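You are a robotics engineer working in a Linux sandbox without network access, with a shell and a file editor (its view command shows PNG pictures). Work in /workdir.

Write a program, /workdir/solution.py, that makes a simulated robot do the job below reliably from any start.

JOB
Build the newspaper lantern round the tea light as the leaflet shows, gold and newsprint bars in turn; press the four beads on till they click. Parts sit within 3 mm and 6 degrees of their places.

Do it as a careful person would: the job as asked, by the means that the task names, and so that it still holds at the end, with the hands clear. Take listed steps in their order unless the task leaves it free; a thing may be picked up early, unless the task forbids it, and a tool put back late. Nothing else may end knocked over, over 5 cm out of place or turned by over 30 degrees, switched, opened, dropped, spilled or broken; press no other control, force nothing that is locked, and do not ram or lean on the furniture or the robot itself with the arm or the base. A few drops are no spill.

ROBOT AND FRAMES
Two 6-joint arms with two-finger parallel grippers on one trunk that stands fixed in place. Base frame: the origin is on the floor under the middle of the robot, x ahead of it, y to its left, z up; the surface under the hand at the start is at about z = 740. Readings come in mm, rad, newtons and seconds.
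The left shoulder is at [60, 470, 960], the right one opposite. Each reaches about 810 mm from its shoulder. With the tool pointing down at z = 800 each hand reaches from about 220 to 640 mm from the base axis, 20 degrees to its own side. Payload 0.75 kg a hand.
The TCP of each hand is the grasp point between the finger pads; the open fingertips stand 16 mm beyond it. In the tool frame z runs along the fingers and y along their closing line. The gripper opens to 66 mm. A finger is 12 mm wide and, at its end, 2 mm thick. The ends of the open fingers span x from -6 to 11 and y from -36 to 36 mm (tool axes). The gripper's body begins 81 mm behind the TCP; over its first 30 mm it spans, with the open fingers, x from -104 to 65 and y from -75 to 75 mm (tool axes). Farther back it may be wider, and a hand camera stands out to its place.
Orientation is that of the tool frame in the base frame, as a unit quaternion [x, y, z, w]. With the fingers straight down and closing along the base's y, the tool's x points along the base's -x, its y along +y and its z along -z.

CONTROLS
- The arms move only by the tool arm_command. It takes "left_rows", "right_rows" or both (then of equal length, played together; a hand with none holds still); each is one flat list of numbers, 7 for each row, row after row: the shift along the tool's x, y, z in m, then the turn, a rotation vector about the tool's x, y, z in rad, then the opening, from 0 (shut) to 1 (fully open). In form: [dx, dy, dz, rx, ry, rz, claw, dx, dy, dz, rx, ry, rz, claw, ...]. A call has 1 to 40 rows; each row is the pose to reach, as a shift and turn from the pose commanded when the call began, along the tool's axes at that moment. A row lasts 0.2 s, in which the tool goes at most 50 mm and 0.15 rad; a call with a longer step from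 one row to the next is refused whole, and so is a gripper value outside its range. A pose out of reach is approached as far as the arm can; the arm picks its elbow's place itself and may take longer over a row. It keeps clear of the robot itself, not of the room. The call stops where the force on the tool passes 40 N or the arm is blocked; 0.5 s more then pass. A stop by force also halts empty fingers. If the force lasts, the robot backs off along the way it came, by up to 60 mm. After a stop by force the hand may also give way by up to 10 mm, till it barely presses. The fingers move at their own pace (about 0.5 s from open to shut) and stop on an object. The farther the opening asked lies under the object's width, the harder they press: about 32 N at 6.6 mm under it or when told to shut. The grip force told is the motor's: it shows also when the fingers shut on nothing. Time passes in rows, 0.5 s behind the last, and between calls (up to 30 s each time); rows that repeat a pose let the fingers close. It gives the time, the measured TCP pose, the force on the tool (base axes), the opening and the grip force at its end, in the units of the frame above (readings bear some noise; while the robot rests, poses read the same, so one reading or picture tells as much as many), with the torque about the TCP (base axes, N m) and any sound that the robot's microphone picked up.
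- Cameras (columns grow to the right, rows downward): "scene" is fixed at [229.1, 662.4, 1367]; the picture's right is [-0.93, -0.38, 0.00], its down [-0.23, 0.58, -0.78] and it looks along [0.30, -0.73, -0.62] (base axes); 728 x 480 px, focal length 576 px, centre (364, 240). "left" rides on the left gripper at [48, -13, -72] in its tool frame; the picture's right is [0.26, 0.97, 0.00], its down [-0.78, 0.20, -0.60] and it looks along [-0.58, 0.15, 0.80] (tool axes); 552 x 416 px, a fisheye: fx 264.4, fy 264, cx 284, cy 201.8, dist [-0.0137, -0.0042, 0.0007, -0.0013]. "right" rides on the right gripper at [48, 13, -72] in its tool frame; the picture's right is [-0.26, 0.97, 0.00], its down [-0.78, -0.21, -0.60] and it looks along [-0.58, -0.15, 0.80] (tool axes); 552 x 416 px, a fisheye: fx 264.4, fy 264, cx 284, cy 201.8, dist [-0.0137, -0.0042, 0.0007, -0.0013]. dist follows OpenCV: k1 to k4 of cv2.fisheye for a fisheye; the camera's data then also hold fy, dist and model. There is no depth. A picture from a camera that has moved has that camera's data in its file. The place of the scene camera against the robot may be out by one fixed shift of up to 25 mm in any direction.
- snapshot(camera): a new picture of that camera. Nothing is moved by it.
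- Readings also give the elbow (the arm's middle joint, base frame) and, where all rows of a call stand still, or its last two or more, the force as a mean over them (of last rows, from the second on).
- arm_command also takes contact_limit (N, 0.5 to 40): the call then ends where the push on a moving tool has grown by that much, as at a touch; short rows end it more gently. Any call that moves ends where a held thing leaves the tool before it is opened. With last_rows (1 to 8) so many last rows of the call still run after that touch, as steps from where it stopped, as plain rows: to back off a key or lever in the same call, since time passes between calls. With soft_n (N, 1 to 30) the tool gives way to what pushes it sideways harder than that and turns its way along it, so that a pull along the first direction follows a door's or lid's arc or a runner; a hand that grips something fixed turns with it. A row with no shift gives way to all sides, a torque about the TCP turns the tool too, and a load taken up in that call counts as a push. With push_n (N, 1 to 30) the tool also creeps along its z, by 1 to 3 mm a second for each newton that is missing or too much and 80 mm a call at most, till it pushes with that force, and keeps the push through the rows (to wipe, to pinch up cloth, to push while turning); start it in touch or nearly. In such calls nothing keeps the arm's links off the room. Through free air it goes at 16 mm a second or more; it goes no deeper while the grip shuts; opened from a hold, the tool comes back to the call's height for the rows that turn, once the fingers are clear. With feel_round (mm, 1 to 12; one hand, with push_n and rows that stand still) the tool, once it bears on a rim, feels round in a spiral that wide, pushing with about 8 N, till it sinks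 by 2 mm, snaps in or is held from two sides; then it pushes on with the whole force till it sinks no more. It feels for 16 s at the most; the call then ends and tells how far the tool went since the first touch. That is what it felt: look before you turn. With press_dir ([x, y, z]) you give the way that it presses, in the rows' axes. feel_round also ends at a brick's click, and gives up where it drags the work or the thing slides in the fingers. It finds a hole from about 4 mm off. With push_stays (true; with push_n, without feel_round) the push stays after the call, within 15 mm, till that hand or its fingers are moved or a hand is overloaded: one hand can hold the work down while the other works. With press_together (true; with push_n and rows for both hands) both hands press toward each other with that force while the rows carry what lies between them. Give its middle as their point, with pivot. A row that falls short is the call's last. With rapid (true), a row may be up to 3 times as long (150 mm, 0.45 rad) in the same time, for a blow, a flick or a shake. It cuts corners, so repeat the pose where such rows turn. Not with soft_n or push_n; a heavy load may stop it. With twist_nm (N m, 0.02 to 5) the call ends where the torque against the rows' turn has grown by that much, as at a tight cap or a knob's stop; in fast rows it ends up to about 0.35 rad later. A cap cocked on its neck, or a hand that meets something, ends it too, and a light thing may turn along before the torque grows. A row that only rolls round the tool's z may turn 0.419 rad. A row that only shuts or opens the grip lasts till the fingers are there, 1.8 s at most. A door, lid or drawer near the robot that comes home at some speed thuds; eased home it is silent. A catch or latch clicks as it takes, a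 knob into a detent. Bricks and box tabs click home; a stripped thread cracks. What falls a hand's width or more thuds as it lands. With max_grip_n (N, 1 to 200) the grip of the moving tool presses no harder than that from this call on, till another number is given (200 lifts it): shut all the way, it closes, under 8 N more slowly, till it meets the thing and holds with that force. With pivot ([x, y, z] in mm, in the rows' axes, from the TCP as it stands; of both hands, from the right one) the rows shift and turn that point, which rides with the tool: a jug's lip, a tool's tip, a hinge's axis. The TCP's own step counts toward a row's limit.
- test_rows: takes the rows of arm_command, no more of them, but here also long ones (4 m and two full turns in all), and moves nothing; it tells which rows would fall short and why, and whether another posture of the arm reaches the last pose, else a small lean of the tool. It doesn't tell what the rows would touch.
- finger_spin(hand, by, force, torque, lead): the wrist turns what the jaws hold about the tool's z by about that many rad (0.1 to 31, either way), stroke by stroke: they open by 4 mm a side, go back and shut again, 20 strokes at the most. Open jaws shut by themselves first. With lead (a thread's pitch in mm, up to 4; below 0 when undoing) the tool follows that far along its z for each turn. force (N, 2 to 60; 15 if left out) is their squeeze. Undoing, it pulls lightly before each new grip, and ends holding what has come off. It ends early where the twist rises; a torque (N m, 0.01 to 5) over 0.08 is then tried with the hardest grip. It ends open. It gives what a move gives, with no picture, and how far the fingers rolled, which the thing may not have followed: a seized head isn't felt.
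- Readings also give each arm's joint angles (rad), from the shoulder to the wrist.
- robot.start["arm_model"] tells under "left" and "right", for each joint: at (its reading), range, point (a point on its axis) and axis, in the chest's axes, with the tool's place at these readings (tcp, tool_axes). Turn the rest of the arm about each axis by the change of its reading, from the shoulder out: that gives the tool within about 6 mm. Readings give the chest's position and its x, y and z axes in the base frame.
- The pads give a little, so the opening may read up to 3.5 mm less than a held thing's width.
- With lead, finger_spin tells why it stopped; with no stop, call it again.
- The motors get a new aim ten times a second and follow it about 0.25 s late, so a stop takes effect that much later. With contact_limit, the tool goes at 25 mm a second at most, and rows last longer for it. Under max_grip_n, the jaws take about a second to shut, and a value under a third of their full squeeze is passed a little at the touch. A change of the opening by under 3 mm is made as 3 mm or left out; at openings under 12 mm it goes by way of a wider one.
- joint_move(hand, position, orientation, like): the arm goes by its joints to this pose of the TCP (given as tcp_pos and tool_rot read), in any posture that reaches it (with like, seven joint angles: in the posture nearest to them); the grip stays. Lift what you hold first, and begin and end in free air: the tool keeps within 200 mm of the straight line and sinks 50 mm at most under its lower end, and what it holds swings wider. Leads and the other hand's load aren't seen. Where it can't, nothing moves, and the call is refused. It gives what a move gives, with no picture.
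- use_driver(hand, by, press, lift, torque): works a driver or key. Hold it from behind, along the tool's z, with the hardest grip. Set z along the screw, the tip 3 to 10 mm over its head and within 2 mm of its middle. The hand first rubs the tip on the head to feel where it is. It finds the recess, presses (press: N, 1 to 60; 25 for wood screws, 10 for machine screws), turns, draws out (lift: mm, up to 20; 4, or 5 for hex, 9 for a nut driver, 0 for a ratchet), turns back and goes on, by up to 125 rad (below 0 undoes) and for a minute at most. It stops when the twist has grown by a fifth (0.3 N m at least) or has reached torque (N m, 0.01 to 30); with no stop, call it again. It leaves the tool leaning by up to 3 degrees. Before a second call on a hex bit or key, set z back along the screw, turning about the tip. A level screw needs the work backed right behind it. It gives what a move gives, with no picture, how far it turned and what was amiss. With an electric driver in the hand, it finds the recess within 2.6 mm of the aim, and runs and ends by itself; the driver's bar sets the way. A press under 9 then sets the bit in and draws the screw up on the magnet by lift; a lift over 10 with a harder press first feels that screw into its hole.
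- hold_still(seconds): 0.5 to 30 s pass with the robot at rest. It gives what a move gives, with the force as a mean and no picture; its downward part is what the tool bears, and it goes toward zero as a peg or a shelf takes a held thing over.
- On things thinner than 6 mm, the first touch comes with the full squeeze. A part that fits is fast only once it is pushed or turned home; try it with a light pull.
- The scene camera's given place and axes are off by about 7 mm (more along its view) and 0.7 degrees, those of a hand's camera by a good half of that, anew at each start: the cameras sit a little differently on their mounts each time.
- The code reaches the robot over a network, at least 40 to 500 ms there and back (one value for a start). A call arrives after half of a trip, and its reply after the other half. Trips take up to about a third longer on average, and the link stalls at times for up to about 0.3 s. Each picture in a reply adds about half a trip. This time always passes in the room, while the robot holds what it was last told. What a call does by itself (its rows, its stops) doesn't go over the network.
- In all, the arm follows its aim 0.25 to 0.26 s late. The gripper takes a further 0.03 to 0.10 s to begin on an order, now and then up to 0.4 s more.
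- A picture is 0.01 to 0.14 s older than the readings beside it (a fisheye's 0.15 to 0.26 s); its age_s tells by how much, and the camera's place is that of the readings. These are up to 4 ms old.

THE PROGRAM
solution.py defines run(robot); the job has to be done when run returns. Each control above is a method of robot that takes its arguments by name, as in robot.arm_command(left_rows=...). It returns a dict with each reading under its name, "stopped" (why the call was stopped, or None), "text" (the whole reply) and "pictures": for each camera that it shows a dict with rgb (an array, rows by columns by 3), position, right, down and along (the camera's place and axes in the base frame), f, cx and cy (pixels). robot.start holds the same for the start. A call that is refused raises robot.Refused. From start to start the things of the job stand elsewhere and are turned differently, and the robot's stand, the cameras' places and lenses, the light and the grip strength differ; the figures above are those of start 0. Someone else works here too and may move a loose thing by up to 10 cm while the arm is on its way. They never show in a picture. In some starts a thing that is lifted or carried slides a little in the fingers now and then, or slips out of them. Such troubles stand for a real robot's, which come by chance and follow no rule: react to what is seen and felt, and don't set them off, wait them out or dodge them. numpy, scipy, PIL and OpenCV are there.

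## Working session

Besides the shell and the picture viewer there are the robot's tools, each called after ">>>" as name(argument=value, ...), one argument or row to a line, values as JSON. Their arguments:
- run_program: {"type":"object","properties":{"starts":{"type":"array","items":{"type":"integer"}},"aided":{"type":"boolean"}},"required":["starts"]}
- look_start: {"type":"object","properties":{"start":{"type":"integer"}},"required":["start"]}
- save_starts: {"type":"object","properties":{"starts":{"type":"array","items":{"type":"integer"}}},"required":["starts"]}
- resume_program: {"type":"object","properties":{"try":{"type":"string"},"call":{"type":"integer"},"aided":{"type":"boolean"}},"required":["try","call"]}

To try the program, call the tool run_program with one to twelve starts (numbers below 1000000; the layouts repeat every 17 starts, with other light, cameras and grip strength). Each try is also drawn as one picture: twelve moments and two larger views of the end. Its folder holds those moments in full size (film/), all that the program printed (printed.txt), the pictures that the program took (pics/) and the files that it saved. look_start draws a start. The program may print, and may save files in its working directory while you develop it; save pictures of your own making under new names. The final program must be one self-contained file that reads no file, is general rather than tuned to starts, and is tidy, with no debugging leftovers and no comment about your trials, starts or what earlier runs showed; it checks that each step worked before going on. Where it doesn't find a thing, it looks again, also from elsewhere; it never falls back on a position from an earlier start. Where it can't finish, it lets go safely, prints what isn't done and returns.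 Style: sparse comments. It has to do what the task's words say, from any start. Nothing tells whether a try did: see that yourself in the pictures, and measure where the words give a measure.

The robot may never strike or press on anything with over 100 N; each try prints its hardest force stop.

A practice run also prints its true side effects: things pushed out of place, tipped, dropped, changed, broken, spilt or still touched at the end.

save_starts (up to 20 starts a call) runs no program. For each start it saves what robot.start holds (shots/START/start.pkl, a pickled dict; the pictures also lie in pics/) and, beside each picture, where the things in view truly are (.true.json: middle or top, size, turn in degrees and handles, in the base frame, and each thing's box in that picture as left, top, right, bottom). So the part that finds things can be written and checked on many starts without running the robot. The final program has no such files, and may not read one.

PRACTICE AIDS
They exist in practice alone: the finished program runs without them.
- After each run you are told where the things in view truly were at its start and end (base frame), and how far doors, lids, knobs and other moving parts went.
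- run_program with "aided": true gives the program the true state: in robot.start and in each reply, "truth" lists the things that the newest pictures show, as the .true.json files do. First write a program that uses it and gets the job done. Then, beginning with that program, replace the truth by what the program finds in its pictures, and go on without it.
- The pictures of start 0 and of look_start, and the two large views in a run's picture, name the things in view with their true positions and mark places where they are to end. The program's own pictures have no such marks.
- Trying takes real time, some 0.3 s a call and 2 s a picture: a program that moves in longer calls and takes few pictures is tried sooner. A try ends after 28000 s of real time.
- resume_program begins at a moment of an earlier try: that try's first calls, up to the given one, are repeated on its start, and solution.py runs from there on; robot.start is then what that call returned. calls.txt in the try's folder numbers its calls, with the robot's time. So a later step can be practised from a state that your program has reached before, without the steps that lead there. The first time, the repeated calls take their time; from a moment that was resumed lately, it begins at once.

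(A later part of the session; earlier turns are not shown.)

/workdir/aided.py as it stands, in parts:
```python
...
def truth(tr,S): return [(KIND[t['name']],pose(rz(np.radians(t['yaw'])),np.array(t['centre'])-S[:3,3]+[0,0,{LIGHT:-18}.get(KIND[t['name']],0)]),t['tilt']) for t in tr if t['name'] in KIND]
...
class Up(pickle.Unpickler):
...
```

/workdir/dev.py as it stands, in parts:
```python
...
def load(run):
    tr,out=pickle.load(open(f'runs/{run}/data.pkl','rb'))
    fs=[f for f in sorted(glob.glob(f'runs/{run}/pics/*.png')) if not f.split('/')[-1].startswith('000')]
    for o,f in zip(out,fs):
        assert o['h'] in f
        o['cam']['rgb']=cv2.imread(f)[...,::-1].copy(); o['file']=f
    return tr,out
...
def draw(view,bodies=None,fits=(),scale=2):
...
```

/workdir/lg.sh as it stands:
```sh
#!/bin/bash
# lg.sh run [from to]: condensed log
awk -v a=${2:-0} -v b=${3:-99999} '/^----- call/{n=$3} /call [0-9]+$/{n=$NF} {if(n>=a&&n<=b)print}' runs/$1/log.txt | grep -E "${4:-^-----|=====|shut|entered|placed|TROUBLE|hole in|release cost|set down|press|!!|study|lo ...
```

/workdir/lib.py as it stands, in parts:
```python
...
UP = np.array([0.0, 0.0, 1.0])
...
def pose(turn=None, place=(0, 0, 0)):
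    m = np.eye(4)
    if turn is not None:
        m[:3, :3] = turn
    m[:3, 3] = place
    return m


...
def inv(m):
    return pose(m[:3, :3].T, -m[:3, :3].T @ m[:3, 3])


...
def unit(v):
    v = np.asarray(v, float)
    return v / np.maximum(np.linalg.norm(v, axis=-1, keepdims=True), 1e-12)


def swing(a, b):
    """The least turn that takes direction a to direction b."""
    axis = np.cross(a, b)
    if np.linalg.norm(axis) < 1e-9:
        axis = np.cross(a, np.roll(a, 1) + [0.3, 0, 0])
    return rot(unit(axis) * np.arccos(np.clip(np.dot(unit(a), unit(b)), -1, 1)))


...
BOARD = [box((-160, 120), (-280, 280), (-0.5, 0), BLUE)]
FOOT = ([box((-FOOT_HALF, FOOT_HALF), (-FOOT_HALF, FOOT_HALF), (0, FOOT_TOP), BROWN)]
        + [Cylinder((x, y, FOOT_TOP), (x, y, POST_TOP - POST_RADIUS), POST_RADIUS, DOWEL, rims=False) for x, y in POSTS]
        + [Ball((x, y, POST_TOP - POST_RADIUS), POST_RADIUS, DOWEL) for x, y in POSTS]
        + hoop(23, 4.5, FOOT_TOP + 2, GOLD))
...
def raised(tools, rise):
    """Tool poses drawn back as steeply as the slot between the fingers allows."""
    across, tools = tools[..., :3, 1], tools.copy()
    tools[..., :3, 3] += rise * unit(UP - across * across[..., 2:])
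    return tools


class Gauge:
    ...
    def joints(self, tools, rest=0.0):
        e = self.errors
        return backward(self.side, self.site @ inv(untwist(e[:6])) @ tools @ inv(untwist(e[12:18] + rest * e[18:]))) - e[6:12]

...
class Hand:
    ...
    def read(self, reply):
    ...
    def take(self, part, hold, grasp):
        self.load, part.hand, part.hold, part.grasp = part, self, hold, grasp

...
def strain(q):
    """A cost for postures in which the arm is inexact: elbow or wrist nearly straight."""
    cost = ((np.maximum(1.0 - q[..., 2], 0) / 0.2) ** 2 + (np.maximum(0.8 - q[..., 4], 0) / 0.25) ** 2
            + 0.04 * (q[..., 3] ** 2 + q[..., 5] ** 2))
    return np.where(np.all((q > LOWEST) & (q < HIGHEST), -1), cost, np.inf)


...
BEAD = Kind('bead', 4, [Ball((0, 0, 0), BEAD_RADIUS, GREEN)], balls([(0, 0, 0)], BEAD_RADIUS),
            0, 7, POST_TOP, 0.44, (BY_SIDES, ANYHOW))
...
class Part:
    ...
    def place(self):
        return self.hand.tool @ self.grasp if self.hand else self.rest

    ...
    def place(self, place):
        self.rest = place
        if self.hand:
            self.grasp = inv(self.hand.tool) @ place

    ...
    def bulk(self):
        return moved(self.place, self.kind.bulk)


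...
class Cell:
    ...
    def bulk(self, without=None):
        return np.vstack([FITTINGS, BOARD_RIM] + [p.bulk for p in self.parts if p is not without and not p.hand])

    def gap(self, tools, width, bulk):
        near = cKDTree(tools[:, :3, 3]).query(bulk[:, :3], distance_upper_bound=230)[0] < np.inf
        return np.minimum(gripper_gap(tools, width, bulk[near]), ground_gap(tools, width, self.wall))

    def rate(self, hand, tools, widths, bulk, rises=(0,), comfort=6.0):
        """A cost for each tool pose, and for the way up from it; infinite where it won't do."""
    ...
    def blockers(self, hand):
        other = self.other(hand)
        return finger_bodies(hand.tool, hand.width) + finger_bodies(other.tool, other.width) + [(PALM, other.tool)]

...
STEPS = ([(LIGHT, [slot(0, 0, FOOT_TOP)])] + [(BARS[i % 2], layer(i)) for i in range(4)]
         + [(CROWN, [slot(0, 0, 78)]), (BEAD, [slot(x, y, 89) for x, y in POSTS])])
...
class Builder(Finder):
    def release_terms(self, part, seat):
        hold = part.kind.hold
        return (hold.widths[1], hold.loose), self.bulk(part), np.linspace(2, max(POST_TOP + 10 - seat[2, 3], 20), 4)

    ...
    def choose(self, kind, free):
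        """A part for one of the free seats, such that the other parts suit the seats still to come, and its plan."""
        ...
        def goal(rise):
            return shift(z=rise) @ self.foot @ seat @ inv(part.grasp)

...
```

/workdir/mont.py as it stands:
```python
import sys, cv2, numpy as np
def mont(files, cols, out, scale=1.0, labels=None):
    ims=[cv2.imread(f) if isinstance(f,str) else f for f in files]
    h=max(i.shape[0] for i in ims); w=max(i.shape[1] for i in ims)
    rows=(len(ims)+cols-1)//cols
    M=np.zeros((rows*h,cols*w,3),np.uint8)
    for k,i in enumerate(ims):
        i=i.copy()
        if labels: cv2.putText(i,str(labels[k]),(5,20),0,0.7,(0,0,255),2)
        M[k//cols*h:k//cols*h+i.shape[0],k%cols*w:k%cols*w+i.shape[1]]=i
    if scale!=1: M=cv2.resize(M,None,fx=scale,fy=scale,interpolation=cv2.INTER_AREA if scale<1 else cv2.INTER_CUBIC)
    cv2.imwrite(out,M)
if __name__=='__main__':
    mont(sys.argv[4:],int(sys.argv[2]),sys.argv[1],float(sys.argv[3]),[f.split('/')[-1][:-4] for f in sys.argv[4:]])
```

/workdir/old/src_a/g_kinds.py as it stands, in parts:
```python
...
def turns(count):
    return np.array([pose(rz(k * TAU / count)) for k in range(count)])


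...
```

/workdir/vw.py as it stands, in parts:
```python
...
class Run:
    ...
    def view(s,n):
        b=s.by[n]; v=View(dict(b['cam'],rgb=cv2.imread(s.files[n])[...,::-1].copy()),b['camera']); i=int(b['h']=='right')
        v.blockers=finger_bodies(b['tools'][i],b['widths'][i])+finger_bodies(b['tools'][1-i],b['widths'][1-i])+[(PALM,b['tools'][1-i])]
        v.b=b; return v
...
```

```bash
cd /workdir && cat > st.py <<'EOF'
# load a dumped builder state offline
from aided import *
import lib
class Rb:
    class Refused(Exception): pass
    n=0; truth=[]
def state(run,n):
    b=Builder.__new__(Builder); u=Up(open(f'/workdir/runs/{run}/st{n}.pkl','rb')); u.robot=Rb; d,_=u.load(); b.__dict__.update(d); return b
EOF
cat > t41.py <<'EOF'
from st import *
b=state('025_start13',486); seats=STEPS[-1][1]
for p in b.parts:
    if p.kind is BEAD: p.studied=True
part,(cost,hand,hold,grip)=b.choose(BEAD,seats); print(part.place[:3,3],part.goal[:3,3],cost,hand.name)
hand.take(part,hold,inv(grip))
for hole in ((0.15,0,1),(0.21,0.07,.98),(0.21,-0.18,.96)):
    part.grasp[:3,:3]=swing(-UP,unit(hole))
    tools=b.foot@part.goal@BEAD.turns@inv(part.grasp)
    print(strain(hand.gauge.joints(tools)).round(1)); print(b.rate(hand,tools,*b.release_terms(part,part.goal)).round(1)); print(b.gap(raised(tools,2),19,b.bulk(part)).round(1))
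print(part.grasp)
EOF
python t41.py; ./lg.sh 025_start13 451 486 'look|fit|TRUE|hole|shut' | tail -22
```

```text
[ -92.39 -100.7     7.05] [-42. -42.  89.] 1.0967405039670721 right
[0.6 0.3 0.2 0.1 0.2 0.3 0.6 1.1 2.  3.6 inf inf inf inf inf inf inf inf inf inf inf 3.9 2.2 1.2]
[1.2 0.9 0.8 0.7 0.8 0.9 1.1 1.7 2.5 4.2 inf inf inf inf inf inf inf inf inf inf inf inf 2.8 1.8]
[3.5 3.3 3.4 3.5 3.3 3.4 3.5 3.3 3.4 3.6 3.4 3.5 3.7 3.5 3.6 3.8 3.7 3.5 3.7 3.5 3.4 3.6 3.4 3.3]
[0.  0.  0.  0.  0.  0.1 0.5 1.6 4.  inf inf inf inf inf inf inf inf inf inf inf 3.8 1.5 0.4 0.1]
[0.9 0.8 1.  0.9 0.9 1.  1.4 2.4 4.8 inf inf inf inf inf inf inf inf inf inf inf inf 2.3 1.2 1. ]
[2.7 2.8 2.6 2.7 2.9 2.7 2.8 3.  2.8 2.9 3.1 3.  3.  3.2 3.  3.  3.1 2.9 2.9 3.  2.8 2.8 2.9 2.6]
[2.5 0.7 0.1 0.1 0.1 0.  0.  0.  0.  0.  0.5 2.1 inf inf inf inf inf inf inf inf inf inf inf inf]
[3.6 1.8 1.4 1.4 1.3 1.3 1.3 1.2 1.2 1.2 1.6 3.6 inf inf inf inf inf inf inf inf inf inf inf inf]
[2.3 2.3 2.1 2.1 2.2 2.1 2.1 2.2 2.2 2.2 2.3 2.4 2.4 2.5 2.6 2.5 2.4 2.1 2.6 2.6 2.5 2.4 2.5 2.3]
[[-0.13  0.97 -0.21  4.5 ]
 [ 0.97  0.17  0.18 -0.  ]
 [ 0.21 -0.18 -0.96 13.  ]
 [ 0.    0.    0.    1.  ]]
 fit bead [-0.11 -0.06 0.08 0. 0. 0. ] 1.0 16
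 [ -75.13 -265.32 7.75] TRUE [ -75. -265. 8.] yaw 47 tilt 0 call 470
 shut 16.8 [-0.29 -0.47 0.28 -0.34 0.09 -0.05]
 look right [ 0.93 -0.33 1.34 -0.17 0.1 -0.02] 1.0 171
 fit bead [-0.03 0.91 2.93 0. 0. 0. ] 0.99 16
 [ -75.21 -264.35 50.33] TRUE [ -76. -265. 53.] yaw 46 tilt 9 call 473
 look left [-0.13 -0.2 -0.05 0.13 -0.09 0.04] 0.92 54
 fit bead [-2.12 0.84 -0.34 0. 0. 0. ] 1.0 16
 [-102.36 -0.32 129.48] TRUE [-103. -1. 130.] yaw -152 tilt 80 call 477
 hole 0.74 [ 0.07 -0.05 1. ]
 hole in tool [ 0.22 -0.14 0.96] expected [0.15 0. 0.99]
 look right [ 1.26 0.6 1.04 -0.21 0.36 0.3 ] 0.99 88
 lose TRUE [ -92. -101. 8.] yaw -29 tilt 0
 look right [-1.82 0.37 0.89 0.13 -0.37 -0.56] 0.98 185
 look right [ 0.25 1.52 -0.68 -0.38 -0.1 0.17] 1.0 147
 fit bead [-1.99 0.1 0.05 0. 0. 0. ] 0.96 32
 [ -92.39 -100.7 7.05] TRUE [ -92. -101. 8.] yaw -29 tilt 0 call 486
 hole 0.0 [0.92 0.25 0.31]
 lies bead [ -92.39 -100.7 7.05] yaw 0 tilt 0 TRUE [ -92. -101. 8.] yaw -29 tilt 0
 look right [-1.21 -0.64 0.12 0.55 0.27 -0.04] 0.92 120
 look right [-0.37 1.77 0.06 -0.5 0.87 0.83] 0.91 122
 fit bead [-0.74 -0.62 0.46 0. 0. 0. ] 0.97 64
```

```bash
cd /workdir && cat > t42.py <<'EOF'
from vw import *
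import sys
R=Run(sys.argv[1]); ims=[]
for n in map(int,sys.argv[2:]):
    v=R.view(n); b=v.b
    ims.append(draw(v,[(BOARD+FOOT,pose())]+v.blockers[:2]+[(k.shape,p) for k,p,t in truth(b['truth'],b['S'])],scale=2))
mont(ims,2,'v/a.png',0.85)
EOF
python t42.py 025_start14 95 103 111 112; grep -h calibrate runs/02[2-5]*/log.txt | cut -c1-70; sed -n 95,105p runs/025_start14/calls.txt | cut -c1-200
```

```text
calibrate [-4.14  2.01  4.24 -0.   -0.    0.01] 0.59
calibrate [-3.69 -1.47  4.51 -0.   -0.    0.  ] 0.63
calibrate [-0.74  1.04 -2.7  -0.    0.    0.  ] 0.61
calibrate [-1.36  3.45  4.35  0.    0.   -0.  ] 0.62
calibrate [ 0.52 -1.71 -0.94 -0.    0.    0.  ] 0.64
calibrate [-4.52 -8.06  3.71  0.01  0.   -0.01] 0.64
calibrate [-0.34  1.06  0.92 -0.    0.    0.  ] 0.58
calibrate [-10.98  -2.96   0.88   0.    -0.    -0.  ] 0.64
calibrate [ 0.4   0.21  2.23  0.   -0.   -0.  ] 0.62
calibrate [ 0.51  1.61 -2.57  0.    0.    0.  ] 0.66
calibrate [ 4.12 -1.74  1.81  0.    0.    0.  ] 0.59
calibrate [ 0.91 -0.55 -5.56  0.    0.   -0.  ] 0.64
calibrate [ 4.42 -2.93  0.47 -0.    0.    0.01] 0.6
calibrate [ 0.59 -2.9   3.03  0.    0.    0.  ] 0.61
calibrate [ 2.93 -2.4  -6.56  0.   -0.    0.  ] 0.62
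calibrate [-6.32  0.23  4.75  0.01  0.   -0.01] 0.63
95 153.1 s snapshot
96 155.4 s arm_command
97 157.2 s arm_command
98 159.0 s arm_command
99 159.1 s snapshot
100 161.1 s arm_command
101 162.9 s arm_command
102 164.7 s arm_command
103 164.8 s snapshot
104 165.7 s arm_command
105 166.9 s arm_command
```

View /workdir/v/a.png

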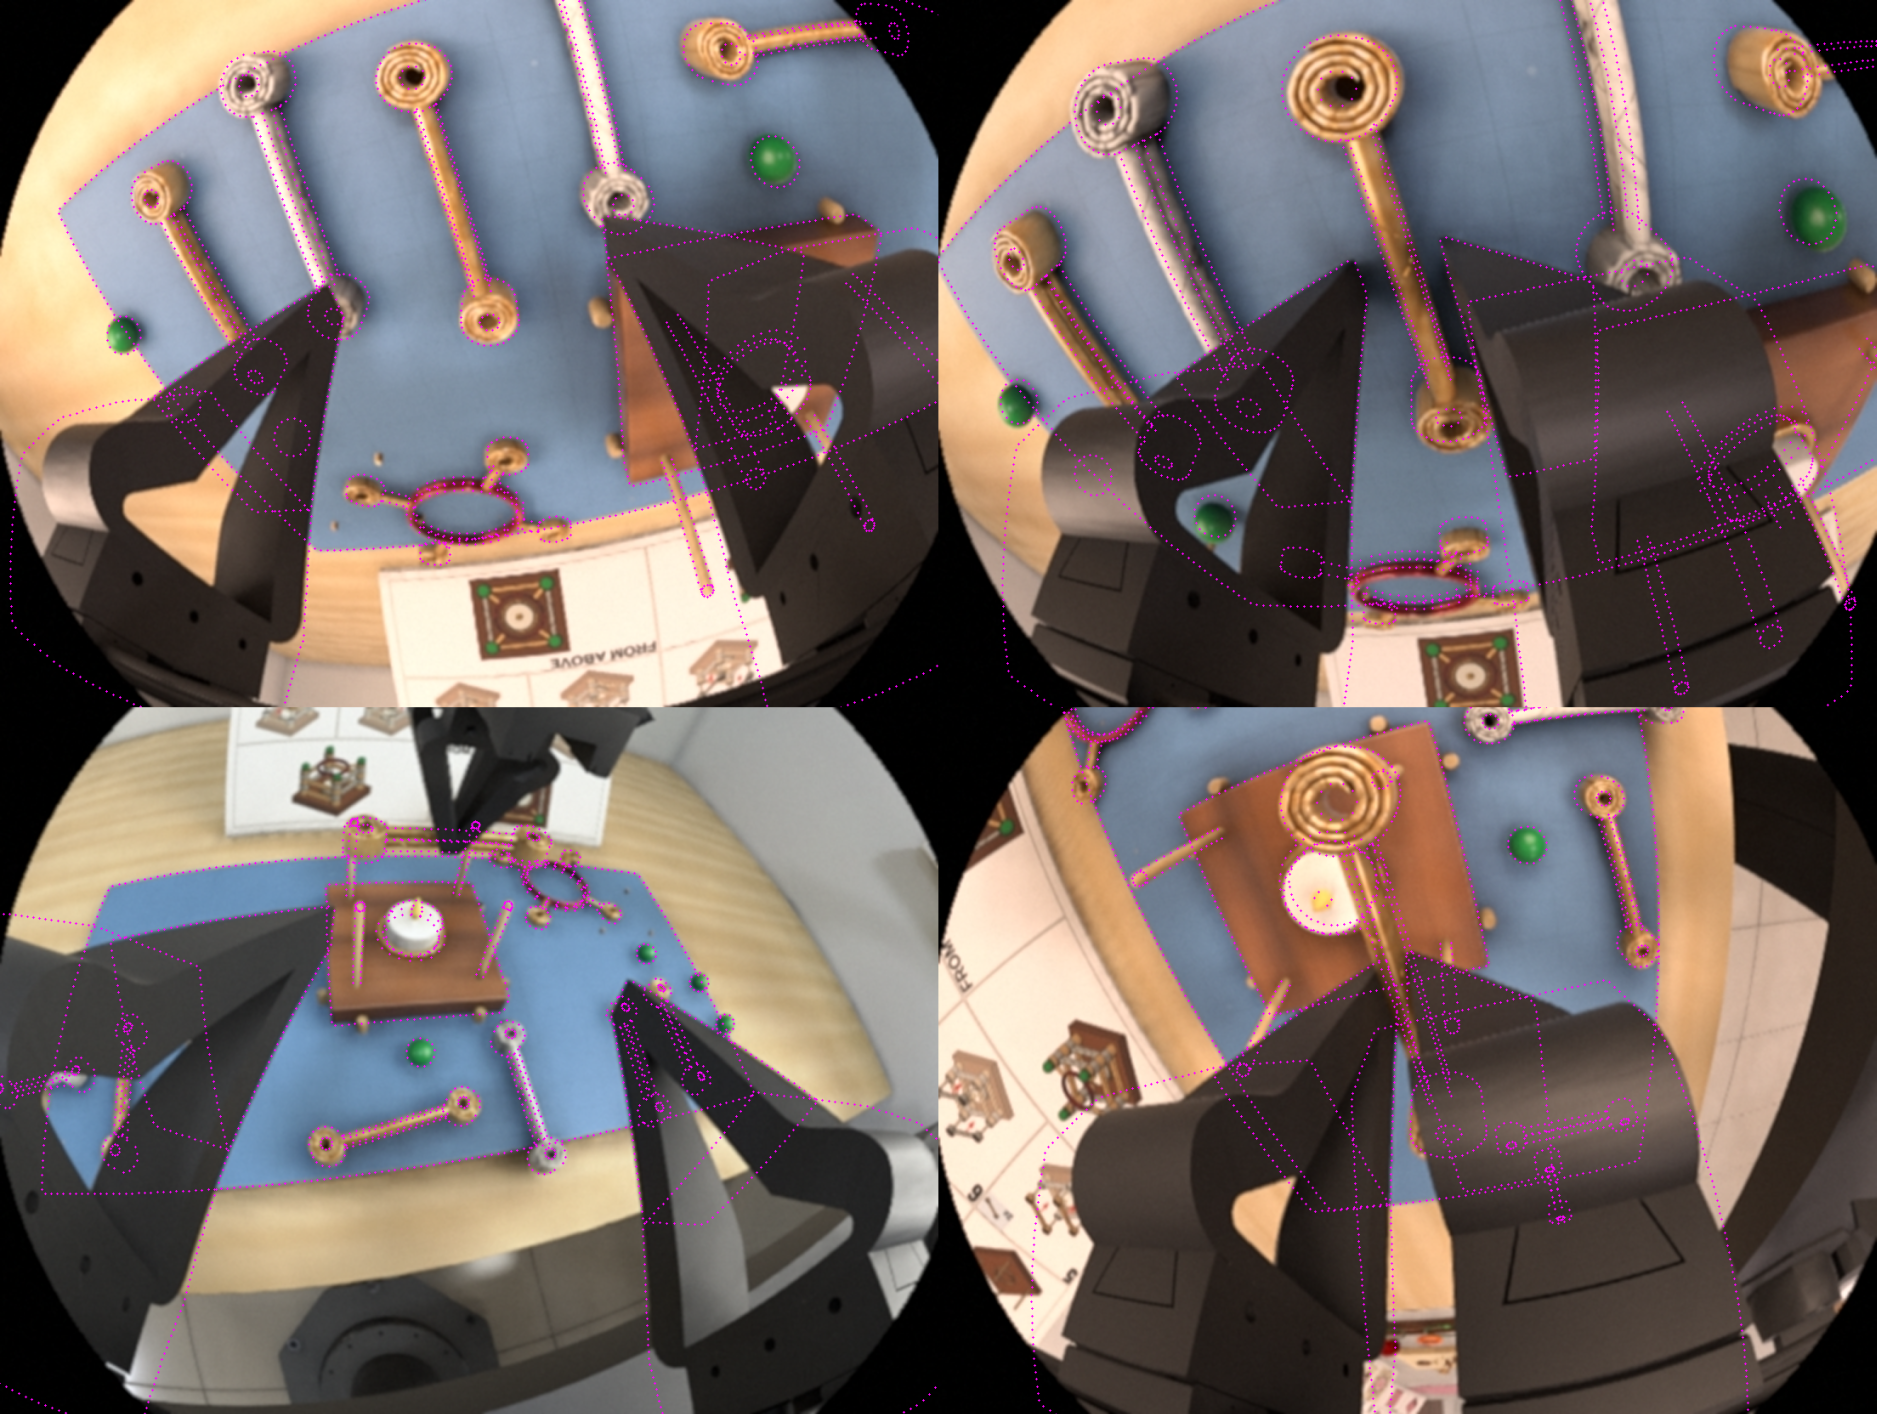

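```bash
cd /workdir && cat > an4.py <<'EOF'
import re,sys,numpy as np
for run in sys.argv[1:]:
    L=open(f'runs/{run}/log.txt').read().split('\n'); cur=None
    for l in L:
        if l.startswith('====='): cur=[' '.join(l.split()[1:6]).split('[')[0]]
        elif cur and l.startswith('    settle'): cur.append(re.findall(r'-?\d+\.?\d*',l)[2])
        elif cur and l.startswith('  look'): cur.append('L'+re.findall(r'-?\d+\.?\d*',l)[2]+'/'+l.split()[-1])
        elif cur and l.startswith('  shut'): print(run[-2:],' '.join(cur),'| w',l.split()[1]); cur=None
EOF
python an4.py 025_start8 025_start11 025_start13 | grep -v '13 bead' | cut -c1-150; grep -h '!!' runs/025_start{8,11,13}/log.txt | cut -c1-140
```

```text
t8 tea light 0.6 right 0 L-0.04/55 1.4 -0.73 L0.22/61 | w 35.9
t8 gold bar 0.8 left 0 L0.34/184 1.45 -0.97 -0.51 L0.23/73 | w 5.0
t8 gold bar 1.8 right 0 L-0.05/148 1.1 L0.02/115 | w 5.0
t8 newsprint bar 0.3 right 0 L-0.12/139 1.9 -0.33 L0.39/115 | w 5.0
t8 newsprint bar 0.6 left 0 L0.38/119 1.05 L0.13/54 | w 5.0
t8 newsprint bar 0.2 right 0 L0.03/80 2.32 -0.46 L0.37/37 | w 5.0
t8 gold bar 0.3 right 0 L0.08/125 1.32 0.82 -0.29 L0.21/99 | w 5.0
t8 gold bar 2.2 left 0 L0.1/135 0.74 0.17 0.06 L0.09/63 | w 5.0
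t8 newsprint bar 0.4 right 0 L0.24/99 1.05 L-0.03/78 | w 5.0
t8 newsprint bar 8.1 right 2 L-0.01/76 -0.24 L-0.04/92 | w 17.7
t8 newsprint bar 0.4 left 0 L1.55/124 -0.55 L-0.15/58 | w 4.6
t8 crown 1.2 left 0  L0.69/89 0.63 L0.22/39 | w 3.3
t8 bead 0.6 right 0  L0.04/95 2.62 -0.45 L0.03/76 | w 16.6
t8 bead 0.6 right 0  L-0.46/105 1.18 1.86 0.08 L0.51/68 | w 16.9
t8 bead 1.5 right 0  L-0.08/137 2.18 0.6 L0.01/129 0.85 -0.27 L0.03/125 | w 15.9
t8 bead 1.4 right 0  L-0.11/95 1.69 0.55 1.07 L0.16/58 | w 16.5
t8 bead 1.4 right 0  L-0.3/97 1.07 1.28 -1.81 L0.49/57 | w 16.6
t8 bead 1.4 right 0  L-0.35/113 2.14 -0.85 L0.47/61 1.06 L0.03/63 | w 16.6
t8 bead 1.2 right 0  L0.11/129 2.33 1.02 L0.17/107 | w 16.5
t8 bead 20.0 right 1  L-0.55/103 4.01 4.09 4.02 L0.39/70 3.84 3.92 3.7 L-0.03/70 3.87 3.85 3.68 L-0.04/70 | w 16.9
11 tea light 0.2 right 0 L-1./246 13.18 -0.57 -1.56 L1.04/122 -0.68 -0.46 L1.38/192 | w 35.8
11 gold bar 0.1 right 0 L0.62/213 0.31 1.12 L-0.05/110 | w 4.8
11 gold bar 1.2 right 0 L0.3/157 0.54 L0./13 -0.45 0.2 L0./11 | w 4.8
11 newsprint bar 0.1 right 0 L-0.47/131 1.84 0.57 L1.01/77 0.12 L0.08/79 | w 4.8
11 newsprint bar 2.0 left 0 L2.08/131 0.25 L-1.22/85 0.08 0.1 0.13 L-0.27/88 | w 4.8
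11 gold bar 0.8 right 0 L1.34/90 -0.27 L0./26 0.78 L-0.39/42 | w 4.8
11 gold bar 1.6 left 0 L1.13/138 0.66 L-1.09/111 | w 4.8
11 newsprint bar 0.6 right 0 L-0.74/169 2.66 0.55 L0.87/98 -0.36 L-0.03/95 | w 4.8
11 newsprint bar 5.7 right 0 L0.4/58 -0.35 -0.28 L0.06/58 | w 4.8
11 crown 2.6 left 0  L-0.47/123 2.23 1.97 1.86 L0.27/44 | w 3.4
11 bead 0.5 right 0  L0.17/110 176.39 170.29 156.6 L0.35/117 190.91 165.91 177.75 L-0.95/100 131.82 153.9 104.67 L0.47/146 | w 0.0
11 bead 0.8 right 0  L-0.81/173 189.45 237.13 134.72 L-0.09/111 206.75 128.03 189.19 L-0.04/98 286.61 262.58 251.38 L-0.02/77 | w 0.0
11 bead 0.6 right 0  L-0.81/190 1.58 1.68 -0.1 L1.75/67 | w 16.0
11 bead 1.6 right 0  L-0.21/105 0.38 L0.1/117 | w 16.0
11 bead 0.7 right 0  L-2.69/113 0.61 L0./46 0.56 -2.29 0.05 L0./44 | w 16.2
11 bead 0.7 right 0  L-4.17/118 1.5 1.27 L0./19 0.05 0.18 0.05 L0./23 | w 16.1
11 bead 0.8 right 0  L0.2/132 2.06 -0.21 L-0.08/86 | w 16.4
11 bead 0.7 right 0  L-0.24/83 0.77 0.04 -0.64 L0.14/76 | w 16.5
11 bead 0.7 right 0  L-1.5/105 0.5 0.37 0.14 L1.37/78 -0.16 L0.28/75 | w 16.0
11 bead 0.7 right 0  L-0.23/92 -1.14 L0.84/76 | w 16.5
13 tea light 1.3 right 0 L-0.88/113 0.6 L2.13/114 | w 35.9
13 gold bar 1.6 left 0 L0.12/118 -0.15 L0.02/68 1.63 -0.21 L0./66 | w 5.1
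13 gold bar 4.5 right 0 L-0.28/47 2.68 -0.34 L0.32/37 | w 5.1
13 newsprint bar 1.3 right 0 L-2.06/94 3.29 1.36 1.27 L0./0 0.99 L3.34/67 -2.55 -2.49 -0.87 L0.13/65 | w 5.1
13 newsprint bar 4.7 left 0 L1.65/105 0.41 L0./21 | w 5.1
13 gold bar 1.8 left 0 L-0.91/74 0.65 L0./23 1.8 0.65 L0./24 | w 5.1
13 gold bar 5.0 right 0 L-0.32/88 2.79 1.2 -0.31 L0.16/38 | w 5.1
13 newsprint bar 1.9 left 0 L0.18/69 0.81 L-0.33/70 -0.95 L0.31/67 | w 5.1
13 newsprint bar 7.4 right 1 L0.33/84 1.23 L0.42/67 | w 11.7
13 newsprint bar 1.5 right 0 L-0.52/96 0.73 L0.54/54 | w 5.1
13 crown 2.6 left 0  L0.06/102 0.45 0.52 L-0.06/47 | w 3.1
  !! 548 arm_command None ['heard: snap']
  !! 691 arm_command None ['heard: snap']
  !! 813 arm_command stopped in row 28 (left hand): the force on the tool passed its limit at 43 N (the readings are from after the stop); t
  !! 557 arm_command stopped in row 14 (right hand): the force on the tool passed its limit at 73 N (the readings are from after the stop); 
  !! 559 arm_command stopped in row 4 (right hand): the force on the tool passed its limit at 40 N (the readings are from after the stop); t
  !! 624 arm_command None ['heard: snap']
  !! 369 arm_command stopped in row 6 (right hand): the force on the tool passed its limit at 40 N (the readings are from after the stop); t
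  !! 705 arm_command None ['heard: snap']
```

```bash
cd /workdir && for r in 8 11 13; do echo == $r; ./lg.sh 025_start$r 0 9999 'press|centred' | cut -c1-130; done; ./lg.sh 025_start11 430 665 '^-----|=====|shut|entered|placed|TROUBLE|hole in|release cost|set down|!!|study|lose|confirm|closer|lies' | cut -c1-140 | head -70
```

```text
== 8
 centred -0.67 [-0.19 -0.67 4.34] [-0.42 -0.27 4.84]
 press 0 14 right lean 0.0 True [-0.33 -0.28 0.4 ]
 press after TRUE [-42. -41. 91.] yaw -88 tilt 0
 centred 0.03 [-1.67 0.03 3.32] [-0.85 -0.24 3.69]
 press 12 14 right lean 0.25 True [0.6 0.37 0.24]
 press after TRUE [ 43. -41. 91.] yaw 29 tilt 0
== 11
 centred 0.38 [2.02 0.38 2.43] [1.38 0.54 4. ]
 press 0 14 right lean 0.0 True [-1.09 -0.38 0.29]
 press after TRUE [-42. -42. 91.] yaw -86 tilt 0
== 13
 centred -1.96 [-0.38 -1.96 0.4 ] [-0.48 -2.39 1.67]
 centred -3.0 [ 0.94 -4.44 1.07] [ 0.9 -4.93 2.3 ]
 centred -0.48 [-1.11 -0.48 4.9 ] [-1.63 -0.64 5.94]
 press 0 14 right lean -0.15 True [ 1.21 -1.06 -0.1 ]
 press after TRUE [-42. -41. 91.] yaw -136 tilt 0
 lies bead [-49.76 -93.41 7.96] yaw 0 tilt 0 TRUE [-49. -93. 8.] yaw 86 tilt 0
 lies bead [-49.76 -93.41 7.96] yaw 0 tilt 0 TRUE [-49. -93. 8.] yaw 86 tilt 0
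===== bead 0.5 right 0 [-49.76 -93.41 7.96 0. 0. 0. ] [ 0. 0. -3. 0. -0. 1.05]
 shut 0.0 [ 65.85 -39.08 124.49 5.03 -14.38 -111.78]
 lose TRUE [-49. -93. 8.] yaw 86 tilt 0
TROUBLE a bead was not caught
 lies bead [-51.55 -92.63 6.76] yaw 0 tilt 0 TRUE [-49. -93. 8.] yaw 86 tilt 0
----- call 468 sim 819 real 1400
 study bead 0.48 [ -42.88 -259.45 7. 0. 0. 0. ]
 lies bead [ -41.16 -260.25 8.66] yaw 0 tilt 0 TRUE [ -40. -260. 8.] yaw 130 tilt 0
 lies bead [ -41.16 -260.25 8.66] yaw 0 tilt 0 TRUE [ -40. -260. 8.] yaw 130 tilt 0
 lies bead [ -41.16 -260.25 8.66] yaw 0 tilt 0 TRUE [ -40. -260. 8.] yaw 130 tilt 0
===== bead 0.8 right 0 [ -41.16 -260.25 8.66 0. 0. 0. ] [-0.43 -0.12 -2.97 -0.02 0.15 0.26]
 shut 0.0 [-138.68 -183.16 223.2 -24.71 -4.61 165.48]
 lose TRUE [ -40. -260. 8.] yaw 130 tilt 0
TROUBLE a bead was not caught
 lies bead [ -40.05 -260.32 6.76] yaw 0 tilt 0 TRUE [ -40. -260. 8.] yaw 130 tilt 0
----- call 508 sim 899 real 1488
===== bead 0.9 right 0 [-172.72 -69.2 -5.49 0. 0. 0. ] [-0.45 0. -2.97 0.24 -0. 3.13]
 lose TRUE [-172. -69. -4.] yaw -110 tilt 0
TROUBLE a bead is not where it was
 lies bead [-173. -70.09 -5.06] yaw 0 tilt 0 TRUE [-172. -69. -4.] yaw -110 tilt 0
----- call 515 sim 911 real 1507
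 study bead 0.0 [-173. -70.09 -5. 0. 0. 0. ]
 lose TRUE [-172. -69. -4.] yaw -110 tilt 0
TROUBLE a bead is not where it was
 lies bead [-173.02 -70.75 -5.08] yaw 0 tilt 0 TRUE [-172. -69. -4.] yaw -110 tilt 0
----- call 524 sim 926 real 1532
 study bead 0.2 [-170.52 -69.95 -5. 0. 0. 0. ]
 lose TRUE [-172. -69. -4.] yaw -110 tilt 0
TROUBLE a bead is not where it was
 closer 0.6 [-172.3 -70.5 -5. 0. 0. 0. ]
 lies bead [-172.96 -70.17 -5.11] yaw 0 tilt 0 TRUE [-172. -69. -4.] yaw -110 tilt 0
----- call 549 sim 969 real 1596
 study bead 0.63 [-170.46 -70.97 -5. 0. 0. 0. ]
 lies bead [-172.76 -69.46 -4.47] yaw 0 tilt 0 TRUE [-172. -69. -4.] yaw -110 tilt 0
 !! 557 arm_command stopped in row 14 (right hand): the force on the tool passed its limit at 73 N (the readings are from after the stop); t
TROUBLE stopped in row 14 (right hand): the force on the tool passed its limit at 73 N (the readings are from after the stop); the commanded
----- call 557 sim 990 real 1621
===== bead 0.6 right 0 [-172.76 -69.46 -4.47 0. 0. 0. ] [ 0. 0. -3. 0. -0. 0.]
 !! 559 arm_command stopped in row 4 (right hand): the force on the tool passed its limit at 40 N (the readings are from after the stop); th
TROUBLE stopped in row 4 (right hand): the force on the tool passed its limit at 40 N (the readings are from after the stop); the commanded 
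----- call 559 sim 995 real 1627
===== bead 0.6 right 0 [-172.76 -69.46 -4.47 0. 0. 0. ] [ 0. 0. -3. 0. -0. 0.]
 shut 16.0 [-1.64 0.18 -1.55 -0.05 0.41 0.16]
 hole in tool [ 0.02 -0.05 1. ] expected [0.01 0. 1. ]
 release cost 0.9
 entered 0.56 7.96 9.0
TROUBLE a bead does not go into its place
----- call 595 sim 1052 real 1727
 hole in tool [ 0.04 -0.03 1. ] expected [ 0.02 -0.05 1. ]
 release cost 0.9
 entered 0.56 3.26 9.0
----- call 614 sim 1085 real 1819
 placed 0.67 3.31
 !! 624 arm_command None ['heard: snap']
----- call 626 sim 1098 real 1867
 study bead 0.55 [ 157.85 -180.63 -5. 0. 0. 0. ]
 lies bead [ 157.42 -179.49 -2.3 ] yaw 0 tilt 0 TRUE [ 157. -180. -4.] yaw 168 tilt 131
 lies bead [ 157.55 -179.6 -2.46] yaw 0 tilt 0 TRUE [ 157. -180. -4.] yaw 168 tilt 131
 lies bead [ 157.57 -179.75 -2.45] yaw 0 tilt 0 TRUE [ 157. -180. -4.] yaw 168 tilt 131
===== bead 1.6 right 0 [ 157.57 -179.75 -2.45 0. 0. 0. ] [ 0.86 0.23 -2.87 0.04 -0.3 0.26]
 shut 16.0 [-2.05 0.12 0.75 0.14 -0.01 -0.7 ]
 hole in tool [-0.76 0.2 -0.61] expected [ 0.3 -0. 0.96]
 release cost inf
 set down 10.9 [-95. 100. 7.6 -1.98 -0.1 -2.02]
 lose TRUE [-94. 96. 9.] yaw -90 tilt 79
TROUBLE a bead was set down
 lies bead [-94.68 95.02 8.41] yaw 0 tilt 0 TRUE [-94. 96. 9.] yaw -90 tilt 79
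----- call 665 sim 1189 real 2010
```

```bash
cd /workdir; ls; wc -l src/*.py
```

```text
__pycache__
aided.py
an1.py
an2.py
an3.py
an4.py
beads.pkl
build.py
d1.txt
d2.txt
dev.py
dry.py
ed.py
err.pkl
kin.py
lg.sh
lib.py
mkbeads.py
mont.py
old
pics
runs
shots
show.py
solution.py
src
st.py
start0
sv.py
t1.py
t10.py
t11.py
t12.py
t13.py
t14.py
t15.py
t16.py
t17.py
t18.py
t19.py
t2.py
t20.py
t21.py
t22.py
t23.py
t24.py
t25.py
t26.py
t27.py
t28.py
t29.py
t3.py
t30.pkl
t30.py
t31.py
t32.pkl
t32.py
t33.py
t34.py
t35.pkl
t35.py
t36.py
t37.py
t38.py
t39.py
t4.py
t40.py
t41.py
t42.py
t5.py
t6.py
t7.py
t8.py
t9.py
tm.py
tm2.py
v
vw.py
x_b2.py
x_bars.py
x_beads.py
x_full.py
x_part.py
xp.py
  105 src/a_base.py
  144 src/b_solids.py
   37 src/c_models.py
  170 src/d_view.py
  225 src/e_arm.py
   87 src/f_room.py
  125 src/g_kinds.py
  209 src/h_see.py
  207 src/i_cell.py
  119 src/j_find.py
  448 src/k_job.py
 1876 total
```

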